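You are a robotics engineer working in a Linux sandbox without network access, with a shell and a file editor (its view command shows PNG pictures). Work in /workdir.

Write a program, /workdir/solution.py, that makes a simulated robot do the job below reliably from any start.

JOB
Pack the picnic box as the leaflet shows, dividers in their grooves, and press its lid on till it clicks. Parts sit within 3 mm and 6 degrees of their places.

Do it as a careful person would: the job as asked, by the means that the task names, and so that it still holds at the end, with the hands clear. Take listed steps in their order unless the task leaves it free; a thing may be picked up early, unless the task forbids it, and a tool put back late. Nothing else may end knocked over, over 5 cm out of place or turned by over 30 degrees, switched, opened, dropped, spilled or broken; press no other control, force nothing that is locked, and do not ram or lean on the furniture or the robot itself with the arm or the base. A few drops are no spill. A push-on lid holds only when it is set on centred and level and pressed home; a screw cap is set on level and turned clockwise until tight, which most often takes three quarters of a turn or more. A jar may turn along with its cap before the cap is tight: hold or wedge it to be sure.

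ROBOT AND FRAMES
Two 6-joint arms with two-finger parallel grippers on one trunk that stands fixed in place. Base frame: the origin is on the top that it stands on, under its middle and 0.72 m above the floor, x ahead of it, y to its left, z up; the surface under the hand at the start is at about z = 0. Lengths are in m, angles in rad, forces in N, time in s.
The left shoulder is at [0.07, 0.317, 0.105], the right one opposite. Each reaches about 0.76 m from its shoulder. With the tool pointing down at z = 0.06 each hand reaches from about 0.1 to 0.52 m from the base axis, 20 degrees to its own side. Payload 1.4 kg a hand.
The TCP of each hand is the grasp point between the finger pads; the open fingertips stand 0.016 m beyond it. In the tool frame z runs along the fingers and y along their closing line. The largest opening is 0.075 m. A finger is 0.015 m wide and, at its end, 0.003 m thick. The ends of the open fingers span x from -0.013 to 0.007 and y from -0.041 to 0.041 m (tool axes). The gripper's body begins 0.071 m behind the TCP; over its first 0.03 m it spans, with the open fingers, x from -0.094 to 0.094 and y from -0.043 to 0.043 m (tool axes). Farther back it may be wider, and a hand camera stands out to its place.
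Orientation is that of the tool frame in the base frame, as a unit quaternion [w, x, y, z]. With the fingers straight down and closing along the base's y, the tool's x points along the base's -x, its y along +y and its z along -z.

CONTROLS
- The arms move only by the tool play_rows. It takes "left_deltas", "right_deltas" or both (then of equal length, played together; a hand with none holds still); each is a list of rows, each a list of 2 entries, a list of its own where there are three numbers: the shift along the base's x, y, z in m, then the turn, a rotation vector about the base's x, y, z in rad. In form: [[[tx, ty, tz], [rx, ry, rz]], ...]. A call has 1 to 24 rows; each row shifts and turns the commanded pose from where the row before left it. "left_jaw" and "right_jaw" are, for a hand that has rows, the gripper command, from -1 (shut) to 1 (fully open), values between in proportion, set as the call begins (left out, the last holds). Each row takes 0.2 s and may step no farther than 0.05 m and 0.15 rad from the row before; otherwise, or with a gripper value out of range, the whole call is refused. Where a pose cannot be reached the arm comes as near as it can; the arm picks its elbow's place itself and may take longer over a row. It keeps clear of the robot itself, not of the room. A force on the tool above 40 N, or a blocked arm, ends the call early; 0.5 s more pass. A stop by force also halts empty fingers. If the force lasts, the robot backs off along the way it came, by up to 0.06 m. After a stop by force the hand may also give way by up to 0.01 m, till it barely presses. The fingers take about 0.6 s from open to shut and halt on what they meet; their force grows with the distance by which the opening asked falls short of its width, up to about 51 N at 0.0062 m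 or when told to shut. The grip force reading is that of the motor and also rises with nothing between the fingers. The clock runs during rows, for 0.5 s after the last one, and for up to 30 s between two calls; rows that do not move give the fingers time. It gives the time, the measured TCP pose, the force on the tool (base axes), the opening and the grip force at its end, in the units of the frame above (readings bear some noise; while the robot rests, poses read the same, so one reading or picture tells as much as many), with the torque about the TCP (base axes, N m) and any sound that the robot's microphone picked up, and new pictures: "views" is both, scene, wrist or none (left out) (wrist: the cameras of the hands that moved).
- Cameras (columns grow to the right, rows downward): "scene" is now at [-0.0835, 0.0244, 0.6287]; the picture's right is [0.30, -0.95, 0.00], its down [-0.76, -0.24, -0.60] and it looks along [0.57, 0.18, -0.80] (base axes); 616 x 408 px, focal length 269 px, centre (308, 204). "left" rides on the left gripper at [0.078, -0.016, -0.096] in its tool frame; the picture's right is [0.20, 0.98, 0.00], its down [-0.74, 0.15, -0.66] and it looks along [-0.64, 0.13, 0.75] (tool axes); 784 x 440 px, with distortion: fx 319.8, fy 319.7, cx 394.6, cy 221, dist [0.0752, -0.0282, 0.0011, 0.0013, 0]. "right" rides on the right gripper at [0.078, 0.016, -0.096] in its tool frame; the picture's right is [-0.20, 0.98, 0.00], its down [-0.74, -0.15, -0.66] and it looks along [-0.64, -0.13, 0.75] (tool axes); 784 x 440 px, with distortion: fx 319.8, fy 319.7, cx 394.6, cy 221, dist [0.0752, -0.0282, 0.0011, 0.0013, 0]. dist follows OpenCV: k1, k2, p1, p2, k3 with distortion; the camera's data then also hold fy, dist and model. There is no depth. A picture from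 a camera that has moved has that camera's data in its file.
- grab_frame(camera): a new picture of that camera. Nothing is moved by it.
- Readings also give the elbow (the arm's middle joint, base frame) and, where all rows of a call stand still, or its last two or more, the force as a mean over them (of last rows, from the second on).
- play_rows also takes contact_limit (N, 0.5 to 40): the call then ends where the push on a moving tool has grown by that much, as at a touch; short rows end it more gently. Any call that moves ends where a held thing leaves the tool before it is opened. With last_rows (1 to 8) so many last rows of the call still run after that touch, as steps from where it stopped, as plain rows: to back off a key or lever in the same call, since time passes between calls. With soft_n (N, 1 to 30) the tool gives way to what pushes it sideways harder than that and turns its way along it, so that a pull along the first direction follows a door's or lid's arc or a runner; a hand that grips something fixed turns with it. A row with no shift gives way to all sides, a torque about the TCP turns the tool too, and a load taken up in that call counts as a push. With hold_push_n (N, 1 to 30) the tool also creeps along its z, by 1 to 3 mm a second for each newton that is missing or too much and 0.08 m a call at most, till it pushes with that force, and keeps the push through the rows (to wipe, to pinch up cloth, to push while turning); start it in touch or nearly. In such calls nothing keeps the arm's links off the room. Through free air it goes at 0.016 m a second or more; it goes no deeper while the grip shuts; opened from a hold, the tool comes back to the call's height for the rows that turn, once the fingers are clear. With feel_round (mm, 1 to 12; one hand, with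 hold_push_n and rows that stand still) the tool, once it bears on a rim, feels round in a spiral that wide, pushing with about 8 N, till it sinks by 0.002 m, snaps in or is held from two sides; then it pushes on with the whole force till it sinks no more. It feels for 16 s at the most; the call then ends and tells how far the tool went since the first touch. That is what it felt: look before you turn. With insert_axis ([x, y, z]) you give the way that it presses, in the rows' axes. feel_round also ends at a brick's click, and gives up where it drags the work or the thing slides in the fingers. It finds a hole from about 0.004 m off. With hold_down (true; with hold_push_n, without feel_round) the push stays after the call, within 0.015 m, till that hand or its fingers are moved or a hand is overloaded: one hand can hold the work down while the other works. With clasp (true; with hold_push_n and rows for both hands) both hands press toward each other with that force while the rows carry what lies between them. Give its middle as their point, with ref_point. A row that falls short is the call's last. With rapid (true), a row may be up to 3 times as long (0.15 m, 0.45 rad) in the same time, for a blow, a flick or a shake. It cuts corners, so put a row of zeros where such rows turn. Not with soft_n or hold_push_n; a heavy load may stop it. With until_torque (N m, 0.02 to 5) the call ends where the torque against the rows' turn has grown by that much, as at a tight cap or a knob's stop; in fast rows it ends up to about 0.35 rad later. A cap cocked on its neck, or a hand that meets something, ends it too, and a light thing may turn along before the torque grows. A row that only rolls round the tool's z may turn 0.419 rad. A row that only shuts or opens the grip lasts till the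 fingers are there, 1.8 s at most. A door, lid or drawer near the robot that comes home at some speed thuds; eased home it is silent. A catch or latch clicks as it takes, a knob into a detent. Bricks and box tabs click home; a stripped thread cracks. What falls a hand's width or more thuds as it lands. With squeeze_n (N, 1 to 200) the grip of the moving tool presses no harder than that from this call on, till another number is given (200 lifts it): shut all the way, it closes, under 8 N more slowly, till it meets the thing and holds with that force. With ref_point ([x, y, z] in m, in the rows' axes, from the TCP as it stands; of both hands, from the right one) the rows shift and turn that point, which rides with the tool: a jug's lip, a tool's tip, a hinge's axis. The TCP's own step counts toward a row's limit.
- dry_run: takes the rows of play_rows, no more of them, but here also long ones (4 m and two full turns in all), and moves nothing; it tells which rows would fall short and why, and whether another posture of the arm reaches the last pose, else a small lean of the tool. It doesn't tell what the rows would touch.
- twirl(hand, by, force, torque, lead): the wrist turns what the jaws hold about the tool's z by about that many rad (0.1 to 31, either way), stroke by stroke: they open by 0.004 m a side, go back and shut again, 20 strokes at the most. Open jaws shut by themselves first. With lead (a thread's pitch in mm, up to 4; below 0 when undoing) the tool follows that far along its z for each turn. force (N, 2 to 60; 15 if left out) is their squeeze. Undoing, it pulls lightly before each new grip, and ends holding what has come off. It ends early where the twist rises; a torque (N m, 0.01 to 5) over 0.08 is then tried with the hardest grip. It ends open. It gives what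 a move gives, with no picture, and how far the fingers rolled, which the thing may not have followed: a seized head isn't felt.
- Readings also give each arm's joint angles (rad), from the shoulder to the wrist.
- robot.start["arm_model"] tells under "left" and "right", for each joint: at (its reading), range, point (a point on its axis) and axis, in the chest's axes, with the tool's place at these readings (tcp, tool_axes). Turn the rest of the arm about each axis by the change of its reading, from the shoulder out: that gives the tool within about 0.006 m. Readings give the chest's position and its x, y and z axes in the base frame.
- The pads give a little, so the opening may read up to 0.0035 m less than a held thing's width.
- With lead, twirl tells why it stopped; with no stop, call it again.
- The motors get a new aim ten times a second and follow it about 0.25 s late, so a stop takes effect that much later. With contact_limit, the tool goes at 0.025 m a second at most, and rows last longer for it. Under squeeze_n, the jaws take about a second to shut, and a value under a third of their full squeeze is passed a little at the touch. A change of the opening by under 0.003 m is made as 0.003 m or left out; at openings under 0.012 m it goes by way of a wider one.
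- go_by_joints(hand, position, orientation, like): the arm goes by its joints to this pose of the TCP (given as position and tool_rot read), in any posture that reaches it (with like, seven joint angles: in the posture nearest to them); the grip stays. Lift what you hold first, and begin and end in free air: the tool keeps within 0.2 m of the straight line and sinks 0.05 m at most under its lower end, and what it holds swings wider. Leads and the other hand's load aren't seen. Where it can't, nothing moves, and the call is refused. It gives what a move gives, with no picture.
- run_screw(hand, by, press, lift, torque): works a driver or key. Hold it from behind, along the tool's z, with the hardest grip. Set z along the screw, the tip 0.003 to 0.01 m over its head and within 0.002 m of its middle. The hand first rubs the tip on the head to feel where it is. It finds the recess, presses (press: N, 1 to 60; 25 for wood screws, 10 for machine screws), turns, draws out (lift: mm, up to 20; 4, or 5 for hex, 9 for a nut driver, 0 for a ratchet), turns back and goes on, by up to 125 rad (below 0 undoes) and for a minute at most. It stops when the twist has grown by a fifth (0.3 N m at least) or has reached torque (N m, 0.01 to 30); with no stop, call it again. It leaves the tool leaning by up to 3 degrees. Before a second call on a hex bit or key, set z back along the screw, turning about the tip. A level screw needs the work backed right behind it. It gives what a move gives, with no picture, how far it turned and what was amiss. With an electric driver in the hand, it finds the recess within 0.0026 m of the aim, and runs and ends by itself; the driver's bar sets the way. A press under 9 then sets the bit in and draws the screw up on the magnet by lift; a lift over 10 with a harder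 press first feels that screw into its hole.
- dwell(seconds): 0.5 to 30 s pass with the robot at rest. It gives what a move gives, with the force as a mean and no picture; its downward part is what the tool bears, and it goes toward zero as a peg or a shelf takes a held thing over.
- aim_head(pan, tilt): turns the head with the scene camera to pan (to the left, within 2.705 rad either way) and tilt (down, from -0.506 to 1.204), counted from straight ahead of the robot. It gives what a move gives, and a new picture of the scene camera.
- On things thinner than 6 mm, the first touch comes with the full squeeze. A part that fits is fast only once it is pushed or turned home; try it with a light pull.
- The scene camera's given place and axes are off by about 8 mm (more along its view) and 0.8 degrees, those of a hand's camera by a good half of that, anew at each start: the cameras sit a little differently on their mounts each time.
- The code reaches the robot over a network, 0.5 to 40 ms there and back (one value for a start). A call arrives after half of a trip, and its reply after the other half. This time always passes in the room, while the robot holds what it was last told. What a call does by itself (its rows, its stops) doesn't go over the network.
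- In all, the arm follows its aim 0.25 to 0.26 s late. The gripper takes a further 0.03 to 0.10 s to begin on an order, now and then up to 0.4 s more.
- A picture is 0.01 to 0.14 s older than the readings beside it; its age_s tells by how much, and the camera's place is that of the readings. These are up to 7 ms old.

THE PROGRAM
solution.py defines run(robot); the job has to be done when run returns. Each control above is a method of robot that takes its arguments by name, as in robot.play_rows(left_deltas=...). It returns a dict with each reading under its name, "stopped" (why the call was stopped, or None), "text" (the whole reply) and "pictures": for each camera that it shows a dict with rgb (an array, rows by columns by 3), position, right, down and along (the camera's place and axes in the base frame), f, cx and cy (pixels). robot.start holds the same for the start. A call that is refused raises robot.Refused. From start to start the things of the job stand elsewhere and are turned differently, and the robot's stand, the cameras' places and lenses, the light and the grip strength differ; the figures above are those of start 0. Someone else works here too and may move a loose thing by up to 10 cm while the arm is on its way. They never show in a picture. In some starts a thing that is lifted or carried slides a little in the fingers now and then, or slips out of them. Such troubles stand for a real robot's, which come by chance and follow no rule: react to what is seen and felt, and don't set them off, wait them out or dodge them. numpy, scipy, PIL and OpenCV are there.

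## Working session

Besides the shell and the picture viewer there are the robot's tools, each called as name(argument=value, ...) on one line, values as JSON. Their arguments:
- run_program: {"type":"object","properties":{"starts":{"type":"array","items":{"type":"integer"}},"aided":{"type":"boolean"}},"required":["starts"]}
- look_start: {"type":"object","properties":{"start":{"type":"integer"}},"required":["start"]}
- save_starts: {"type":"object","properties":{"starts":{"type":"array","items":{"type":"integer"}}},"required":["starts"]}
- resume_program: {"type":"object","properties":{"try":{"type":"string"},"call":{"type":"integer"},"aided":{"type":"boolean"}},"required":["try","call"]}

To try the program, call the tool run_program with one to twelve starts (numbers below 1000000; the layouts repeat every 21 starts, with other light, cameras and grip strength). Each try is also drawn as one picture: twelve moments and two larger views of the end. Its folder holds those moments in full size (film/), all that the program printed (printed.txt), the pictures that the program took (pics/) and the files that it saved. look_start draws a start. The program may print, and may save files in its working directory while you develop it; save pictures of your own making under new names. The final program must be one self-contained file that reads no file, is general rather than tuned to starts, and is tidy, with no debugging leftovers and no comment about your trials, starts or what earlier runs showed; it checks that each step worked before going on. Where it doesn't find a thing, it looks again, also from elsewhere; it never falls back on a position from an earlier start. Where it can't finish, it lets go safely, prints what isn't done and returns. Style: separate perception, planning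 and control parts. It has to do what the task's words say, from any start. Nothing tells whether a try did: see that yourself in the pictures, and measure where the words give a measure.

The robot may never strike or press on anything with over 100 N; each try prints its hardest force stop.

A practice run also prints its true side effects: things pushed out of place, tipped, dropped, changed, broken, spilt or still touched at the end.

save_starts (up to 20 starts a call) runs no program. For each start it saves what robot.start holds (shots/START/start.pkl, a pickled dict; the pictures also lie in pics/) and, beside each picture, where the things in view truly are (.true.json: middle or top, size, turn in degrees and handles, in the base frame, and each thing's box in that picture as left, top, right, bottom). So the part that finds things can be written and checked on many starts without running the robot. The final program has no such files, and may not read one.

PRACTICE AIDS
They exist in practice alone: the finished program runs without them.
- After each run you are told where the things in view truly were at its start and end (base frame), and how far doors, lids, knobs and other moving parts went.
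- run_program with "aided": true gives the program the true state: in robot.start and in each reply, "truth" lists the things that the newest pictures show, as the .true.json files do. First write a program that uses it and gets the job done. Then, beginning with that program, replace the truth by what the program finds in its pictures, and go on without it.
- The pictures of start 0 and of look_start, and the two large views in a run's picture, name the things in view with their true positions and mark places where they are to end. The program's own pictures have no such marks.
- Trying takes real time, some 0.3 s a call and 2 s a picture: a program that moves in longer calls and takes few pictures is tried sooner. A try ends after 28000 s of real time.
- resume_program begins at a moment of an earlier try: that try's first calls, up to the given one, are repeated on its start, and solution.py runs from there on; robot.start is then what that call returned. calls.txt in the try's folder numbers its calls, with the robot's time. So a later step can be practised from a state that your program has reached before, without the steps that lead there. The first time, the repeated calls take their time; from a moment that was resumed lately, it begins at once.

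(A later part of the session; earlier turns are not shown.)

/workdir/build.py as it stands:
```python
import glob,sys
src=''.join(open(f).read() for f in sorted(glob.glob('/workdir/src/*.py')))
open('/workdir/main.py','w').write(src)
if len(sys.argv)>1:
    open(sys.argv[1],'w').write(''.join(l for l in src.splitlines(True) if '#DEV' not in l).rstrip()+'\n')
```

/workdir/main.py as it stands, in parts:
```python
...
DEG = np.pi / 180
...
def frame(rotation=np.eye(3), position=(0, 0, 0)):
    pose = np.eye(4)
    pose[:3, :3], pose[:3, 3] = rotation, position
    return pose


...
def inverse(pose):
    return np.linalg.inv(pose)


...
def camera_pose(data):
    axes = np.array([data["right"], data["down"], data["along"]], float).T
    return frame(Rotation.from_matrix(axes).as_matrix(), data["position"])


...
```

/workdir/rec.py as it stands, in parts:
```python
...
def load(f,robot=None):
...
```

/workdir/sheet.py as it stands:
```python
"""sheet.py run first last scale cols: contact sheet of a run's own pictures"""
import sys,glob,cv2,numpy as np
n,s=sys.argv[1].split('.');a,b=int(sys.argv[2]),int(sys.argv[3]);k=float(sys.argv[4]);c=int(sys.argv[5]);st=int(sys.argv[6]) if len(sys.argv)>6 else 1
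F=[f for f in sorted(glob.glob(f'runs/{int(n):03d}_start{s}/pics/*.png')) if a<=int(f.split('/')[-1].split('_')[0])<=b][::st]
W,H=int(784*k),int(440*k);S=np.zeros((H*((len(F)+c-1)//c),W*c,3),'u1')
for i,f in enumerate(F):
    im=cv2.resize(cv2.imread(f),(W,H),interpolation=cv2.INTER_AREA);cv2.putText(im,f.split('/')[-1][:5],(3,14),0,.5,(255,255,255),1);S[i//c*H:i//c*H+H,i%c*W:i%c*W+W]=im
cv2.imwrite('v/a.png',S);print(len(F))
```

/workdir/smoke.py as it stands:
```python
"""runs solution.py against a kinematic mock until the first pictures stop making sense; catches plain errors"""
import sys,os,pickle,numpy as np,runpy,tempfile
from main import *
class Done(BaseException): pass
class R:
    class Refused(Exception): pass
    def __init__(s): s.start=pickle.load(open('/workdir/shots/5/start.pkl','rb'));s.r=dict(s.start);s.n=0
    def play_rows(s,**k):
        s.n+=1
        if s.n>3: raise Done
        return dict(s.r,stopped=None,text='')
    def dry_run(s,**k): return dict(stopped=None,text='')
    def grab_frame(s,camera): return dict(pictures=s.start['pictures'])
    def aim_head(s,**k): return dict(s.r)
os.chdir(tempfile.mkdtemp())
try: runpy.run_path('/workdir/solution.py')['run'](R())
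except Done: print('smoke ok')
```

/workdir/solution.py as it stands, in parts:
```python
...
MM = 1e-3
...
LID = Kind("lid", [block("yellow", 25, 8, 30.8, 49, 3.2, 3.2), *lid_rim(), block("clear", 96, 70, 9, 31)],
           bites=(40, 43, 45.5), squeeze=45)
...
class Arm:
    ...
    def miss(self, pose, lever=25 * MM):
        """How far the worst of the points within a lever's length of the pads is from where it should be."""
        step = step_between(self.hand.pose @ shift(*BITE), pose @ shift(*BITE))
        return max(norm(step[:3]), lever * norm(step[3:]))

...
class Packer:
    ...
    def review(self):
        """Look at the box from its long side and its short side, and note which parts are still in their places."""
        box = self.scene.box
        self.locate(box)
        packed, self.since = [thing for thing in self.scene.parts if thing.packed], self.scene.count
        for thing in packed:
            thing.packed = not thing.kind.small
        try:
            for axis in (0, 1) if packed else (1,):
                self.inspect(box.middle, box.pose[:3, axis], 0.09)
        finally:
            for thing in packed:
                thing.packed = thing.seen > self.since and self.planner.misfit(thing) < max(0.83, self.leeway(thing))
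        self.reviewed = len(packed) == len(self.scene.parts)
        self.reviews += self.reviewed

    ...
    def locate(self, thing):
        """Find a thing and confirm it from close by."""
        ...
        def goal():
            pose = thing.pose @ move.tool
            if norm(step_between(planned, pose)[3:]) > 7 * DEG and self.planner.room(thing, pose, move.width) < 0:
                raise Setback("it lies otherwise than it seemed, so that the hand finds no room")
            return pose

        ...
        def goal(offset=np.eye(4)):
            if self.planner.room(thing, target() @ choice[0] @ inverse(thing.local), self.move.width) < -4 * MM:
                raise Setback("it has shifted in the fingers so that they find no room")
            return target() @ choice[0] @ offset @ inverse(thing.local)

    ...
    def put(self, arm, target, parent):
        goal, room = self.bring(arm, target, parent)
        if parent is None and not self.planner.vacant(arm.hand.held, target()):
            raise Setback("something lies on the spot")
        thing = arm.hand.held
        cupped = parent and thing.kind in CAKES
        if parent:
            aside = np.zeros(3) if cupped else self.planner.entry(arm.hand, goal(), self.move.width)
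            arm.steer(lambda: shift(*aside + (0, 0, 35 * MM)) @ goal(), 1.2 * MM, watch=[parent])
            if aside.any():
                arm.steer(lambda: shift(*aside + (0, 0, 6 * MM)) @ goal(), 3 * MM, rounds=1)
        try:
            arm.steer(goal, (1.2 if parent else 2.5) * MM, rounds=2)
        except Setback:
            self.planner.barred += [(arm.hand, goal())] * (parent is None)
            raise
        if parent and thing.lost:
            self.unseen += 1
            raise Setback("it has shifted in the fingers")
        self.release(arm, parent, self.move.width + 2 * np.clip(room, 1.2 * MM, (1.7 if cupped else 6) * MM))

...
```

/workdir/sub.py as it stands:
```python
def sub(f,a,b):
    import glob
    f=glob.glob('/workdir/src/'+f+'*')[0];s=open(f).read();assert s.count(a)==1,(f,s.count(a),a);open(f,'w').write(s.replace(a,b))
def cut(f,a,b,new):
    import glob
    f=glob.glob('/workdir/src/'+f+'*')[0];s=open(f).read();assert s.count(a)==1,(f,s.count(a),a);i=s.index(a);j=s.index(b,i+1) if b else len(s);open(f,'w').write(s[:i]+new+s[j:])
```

View /workdir/v/b.png

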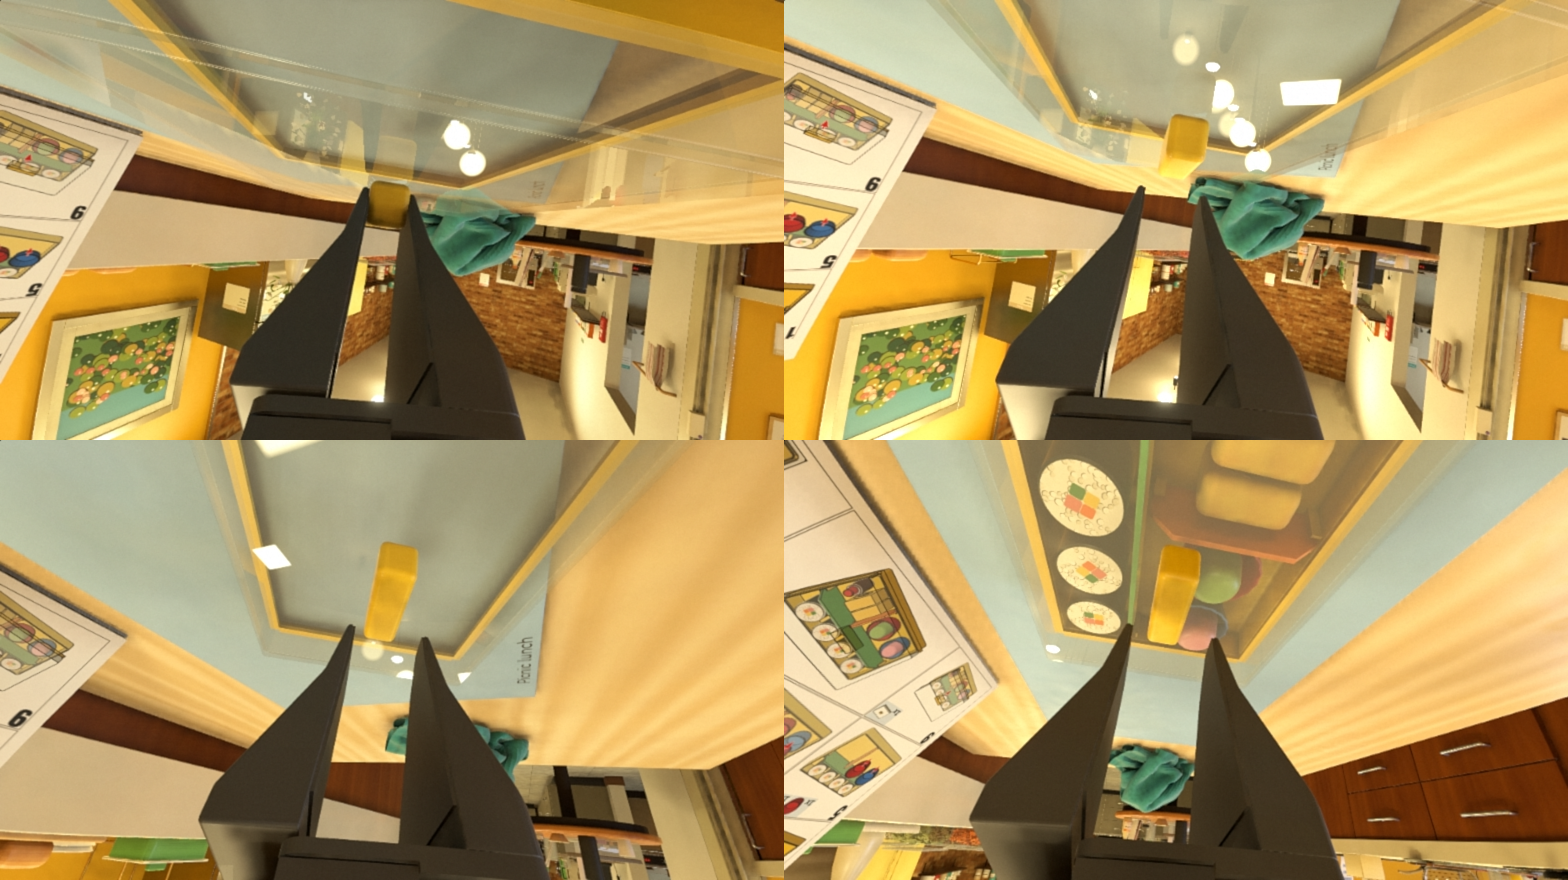

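View /workdir/v/a.png

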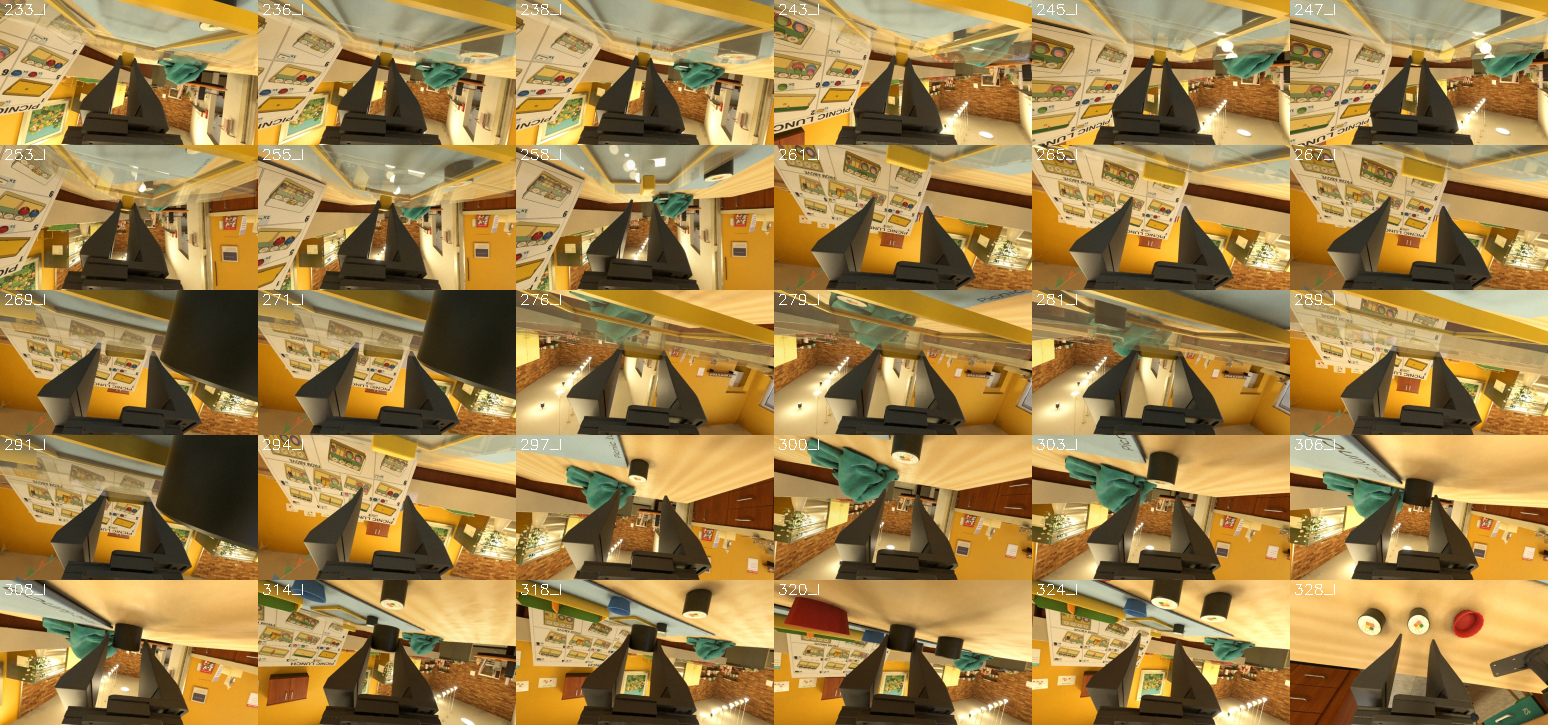

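```bash
cd /workdir && python3 - <<'E'
import cv2,numpy as np,glob
D='runs/045_start225/pics/'
a=[cv2.resize(cv2.imread(D+'%d_left.png'%n),None,fx=.66,fy=.66,interpolation=cv2.INTER_AREA) for n in(521,524,527)]
cv2.imwrite('v/b.png',np.hstack(a))
E
python3 sheet.py 45.230 178 247 .4 5; python3 - <<'E'
import json,glob
from main import *
np.set_printoptions(linewidth=200,suppress=True,precision=0)
mount=frame(np.array([[0.20,0.98,0.0],[-0.74,0.15,-0.66],[-0.64,0.13,0.75]]).T,[0.078,-0.016,-0.096])
mount[:3,:3]=Rotation.from_matrix(mount[:3,:3]).as_matrix()
for f in sorted(glob.glob('/workdir/runs/045_start230/pics/*_left.json')):
    n=int(f.split('/')[-1][:3])
    if 185<n<259:
        C=camera_pose(json.load(open(f)));T=C@inverse(mount);print(n,'tcp',T[:3,3]*1e3,'cam',C[:3,3]*1e3,'tilt %.0f'%(np.arccos(-T[2,2])/DEG))
E
```

```text
22
187 tcp [634. 442.  59.] cam [552. 348.  64.] tilt 48
194 tcp [558. 409. 112.] cam [463. 490. 124.] tilt 45
196 tcp [568. 403.  65.] cam [475. 486.  66.] tilt 50
198 tcp [569. 400.  64.] cam [476. 483.  65.] tilt 50
204 tcp [552. 368. 112.] cam [470. 274. 120.] tilt 47
206 tcp [559. 373.  60.] cam [478. 278.  62.] tilt 50
208 tcp [558. 373.  58.] cam [477. 278.  61.] tilt 49
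214 tcp [563. 356. 113.] cam [536. 234. 113.] tilt 50
216 tcp [561. 366.  68.] cam [536. 244.  62.] tilt 53
218 tcp [561. 368.  67.] cam [537. 246.  59.] tilt 54
224 tcp [547. 399. 115.] cam [425. 424. 124.] tilt 46
226 tcp [562. 401.  71.] cam [440. 428.  70.] tilt 51
228 tcp [562. 400.  71.] cam [440. 428.  70.] tilt 51
233 tcp [544. 380. 115.] cam [425. 344. 123.] tilt 47
236 tcp [555. 384.  67.] cam [436. 347.  68.] tilt 50
238 tcp [555. 384.  66.] cam [436. 346.  67.] tilt 50
243 tcp [546. 385. 131.] cam [422. 378. 138.] tilt 48
245 tcp [552. 383.  78.] cam [427. 377.  80.] tilt 49
247 tcp [552. 382.  77.] cam [427. 377.  78.] tilt 50
253 tcp [550. 369. 136.] cam [444. 304. 139.] tilt 49
255 tcp [552. 368.  76.] cam [448. 300.  75.] tilt 51
258 tcp [554. 369.  86.] cam [449. 301.  84.] tilt 51
```

View /workdir/v/b.png

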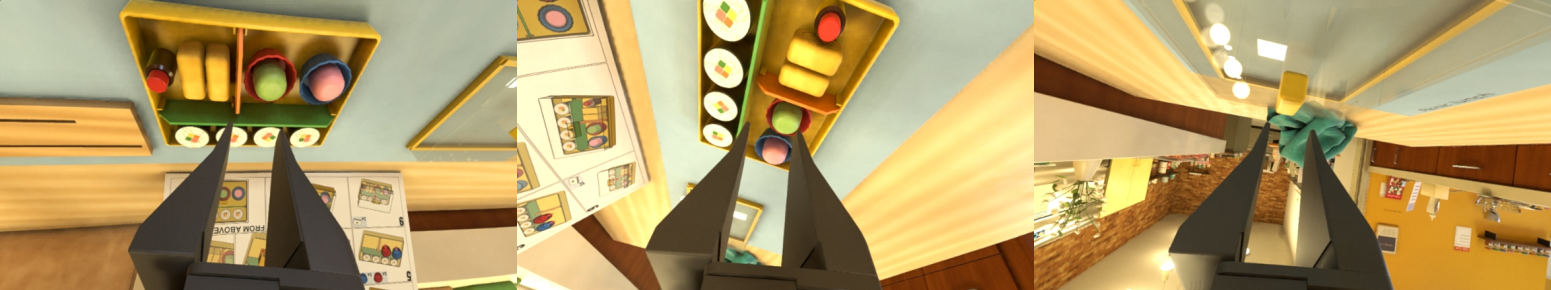

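View /workdir/v/a.png

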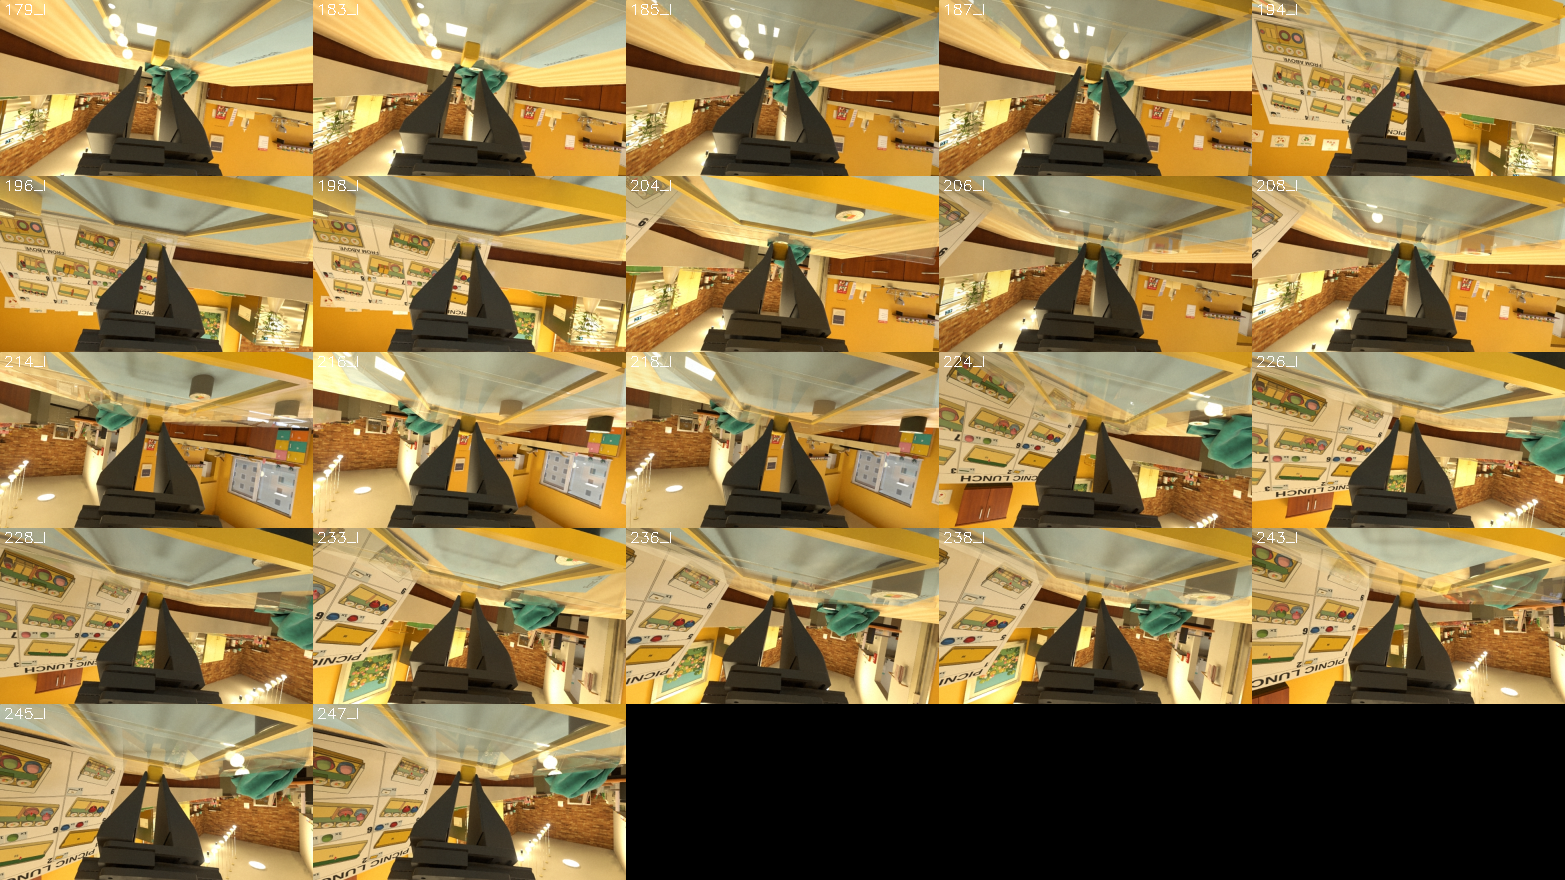

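```bash
cd /workdir && cat > ends.txt <<'E'
212 394 239 -135 408,226 365,245 409,193 380,163 440,223 469,253 422,303 386,266 421,303 386,266 338,218 352,234 320,200
213 389 235 -137 401,221 360,242 373,160 403,189 465,246 434,217 419,295 381,262 418,296 381,263 347,230 334,215 314,197
215 359 -106 -90 378,-106 334,-122 401,-168 401,-43 402,-85 403,-127 335,-41 334,-93 335,-42 335,-94 335,-137 334,-160 335,-185
216 394 239 -135 408,225 365,246 409,194 381,163 439,223 469,253 423,303 385,266 423,303 386,267 353,232 337,219 320,200
217 390 235 -136 403,221 361,242 404,189 376,160 437,218 464,248 419,298 383,262 419,298 383,261 349,230 334,214 315,198
218 394 239 -135 407,226 365,246 381,165 410,193 440,224 468,254 422,303 386,266 422,303 386,267 339,219 353,234 321,201
219 393 239 -135 406,225 365,245 379,164 410,193 469,252 440,223 422,302 385,267 421,301 385,265 352,234 337,218 320,200
220 360 -105 -90 378,-106 334,-122 402,-43 403,-168 403,-84 403,-126 335,-42 335,-91 334,-41 334,-93 335,-138 334,-158 334,-185
221 394 239 -135 407,226 365,246 380,164 410,194 439,223 469,254 422,303 385,267 421,303 386,268 355,234 338,217 320,201
222 392 237 -135 405,224 364,243 379,160 409,191 439,221 467,251 420,300 385,264 420,301 384,264 351,230 337,216 319,199
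223 393 239 -135 406,226 364,245 410,194 379,164 437,224 469,254 422,303 385,266 421,302 385,266 351,234 337,218 319,201
224 394 240 -135 407,227 365,246 380,165 410,195 439,225 469,255 421,303 386,268 420,304 385,268 337,217 353,234 320,201
226 394 239 -135 407,225 365,245 409,193 380,164 439,223 468,253 421,303 386,266 422,301 386,267 337,218 353,231 320,200
227 359 -102 -90 378,-102 334,-118 402,-123 403,-165 402,-40 402,-81 335,-38 335,-89 335,-39 335,-90 334,-134 333,-156 335,-181
228 394 239 -135 407,226 365,245 381,166 410,194 440,224 469,254 421,303 387,266 421,305 387,268 338,220 355,233 321,201
229 394 240 -135 407,227 365,246 381,165 411,194 439,225 469,255 422,303 386,267 422,304 386,268 338,218 354,234 321,202
230 392 237 -135 405,223 363,243 437,223 378,162 467,250 408,192 419,300 383,264 419,300 384,263 352,230 336,216 317,199
231 392 240 -135 405,226 363,246 408,194 438,223 466,254 379,163 419,303 383,267 419,304 383,267 337,218 352,233 319,200
232 393 238 -135 406,224 364,244 379,162 408,193 467,251 438,223 420,302 384,266 420,302 384,265 337,215 351,233 318,199
233 395 239 -135 408,225 366,245 410,193 381,163 441,222 470,251 422,301 386,266 422,299 384,266 339,217 354,233 320,199
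234 393 239 -135 407,225 365,245 380,165 409,193 469,254 438,223 421,302 386,266 420,301 386,266 353,233 337,218 319,200
235 394 239 -135 407,226 365,245 439,224 381,165 410,193 469,254 421,303 385,266 421,303 385,265 354,233 338,218 320,201
E
python3 - <<'E'
import numpy as np
PL=[('LD',0,19),('SD',16,-24.5),*[('ro',u,43.8) for u in(-63,-21,21,63)],('cu',-64,-25),('cu',-13,-25),('ca',-64,-25),('ca',-13,-25),('om',32.5,-25),('om',53.9,-25),('bo',80,-25)]
E={q:[] for q in PL}
for l in open('ends.txt'):
    v=[float(x) for x in l.replace(',',' ').split()]
    a=np.radians(v[3]);R=np.array([[np.cos(a),np.sin(a)],[-np.sin(a),np.cos(a)]]);P=(np.reshape(v[4:],(-1,2))-v[1:3])@R.T
    for p,k in zip(P,PL):
        q=min((q for q in PL if q[0]==k[0]),key=lambda q:np.hypot(*(p-q[1:])));E[q].append(p-q[1:])
for q,e in E.items(): e=np.array(e);print(q,'mean',e.mean(0).round(2),'sd',e.std(0).round(2),'max %.1f'%np.hypot(*e.T).max())
E
```

```text
('LD', 0, 19) mean [ 0.26 -0.19] sd [0.41 0.47] max 1.4
('SD', 16, -24.5) mean [ 0.08 -0.35] sd [0.37 0.46] max 1.8
('ro', -63, 43.8) mean [ 0.11 -0.92] sd [0.8  0.76] max 2.1
('ro', -21, 43.8) mean [-0.13 -0.54] sd [0.56 0.9 ] max 2.3
('ro', 21, 43.8) mean [ 0.02 -0.36] sd [0.55 0.62] max 1.4
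('ro', 63, 43.8) mean [-0.3  -0.24] sd [0.79 0.78] max 2.6
('cu', -64, -25) mean [-0.34 -0.07] sd [0.8  0.75] max 1.9
('cu', -13, -25) mean [-0.39  0.01] sd [0.54 0.63] max 1.5
('ca', -64, -25) mean [-0.1  -0.31] sd [0.97 1.03] max 3.1
('ca', -13, -25) mean [-0.24 -0.09] sd [1.02 0.86] max 2.6
('om', 32.5, -25) mean [0.4  0.44] sd [0.88 0.9 ] max 2.7
('om', 53.9, -25) mean [0.56 0.38] sd [0.85 0.91] max 2.8
('bo', 80, -25) mean [-0.44  0.2 ] sd [0.75 0.73] max 1.8
```

```bash
cd /workdir && python3 - <<'E'
from sub import *
sub('f','''        except Setback:
            self.planner.barred += [(arm.hand, goal())] * (parent is None)
            raise
''','''        except Setback:
            if thing.kind is not LID or arm.miss(goal()) > 12 * MM:     # the wide lid may touch down early with an edge
                self.planner.barred += [(arm.hand, goal())] * (parent is None)
                raise
''')
sub('f','''        box = self.scene.box
        self.locate(box)
        packed, self.since''','''        box = self.scene.box
        self.locate(box)
        if not self.reviews:
            self.attempts[self.scene.lid] = 0   # its use as a rake does not count
        packed, self.since''')
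E
python3 build.py && python3 build.py solution.py && python3 smoke.py && diff sol_045.py solution.py; cp solution.py sol_046.py; head -30 solution.py; grep -n "#" solution.py | grep -v "# ==\|# --" | grep -i -E "start|trial|run |tried|debug|todo"
```

```text
smoke ok
2158a2159,2160
>         if not self.reviews:
>             self.attempts[self.scene.lid] = 0   # its use as a rake does not count
2370,2371c2372,2374
<             self.planner.barred += [(arm.hand, goal())] * (parent is None)
<             raise
---
>             if thing.kind is not LID or arm.miss(goal()) > 12 * MM:     # the wide lid may touch down early with an edge
>                 self.planner.barred += [(arm.hand, goal())] * (parent is None)
>                 raise
"""Pack the picnic box as its leaflet shows and press the lid on.

The file has five parts: geometry, the catalogue of parts, perception, planning and control.
Poses are 4 x 4 matrices, twists are (shift, turn), and lengths are in metres.
"""
import contextlib
import copy
import itertools
from collections import Counter
from dataclasses import dataclass

import cv2
import numpy as np
from scipy.spatial import ConvexHull
from scipy.spatial.transform import Rotation

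MM = 1e-3
DEG = np.pi / 180


# ======================================================================================
# Geometry
# ======================================================================================

def norm(v):
    return np.sqrt((v * v).sum(-1))


def frame(rotation=np.eye(3), position=(0, 0, 0)):
    pose = np.eye(4)
```

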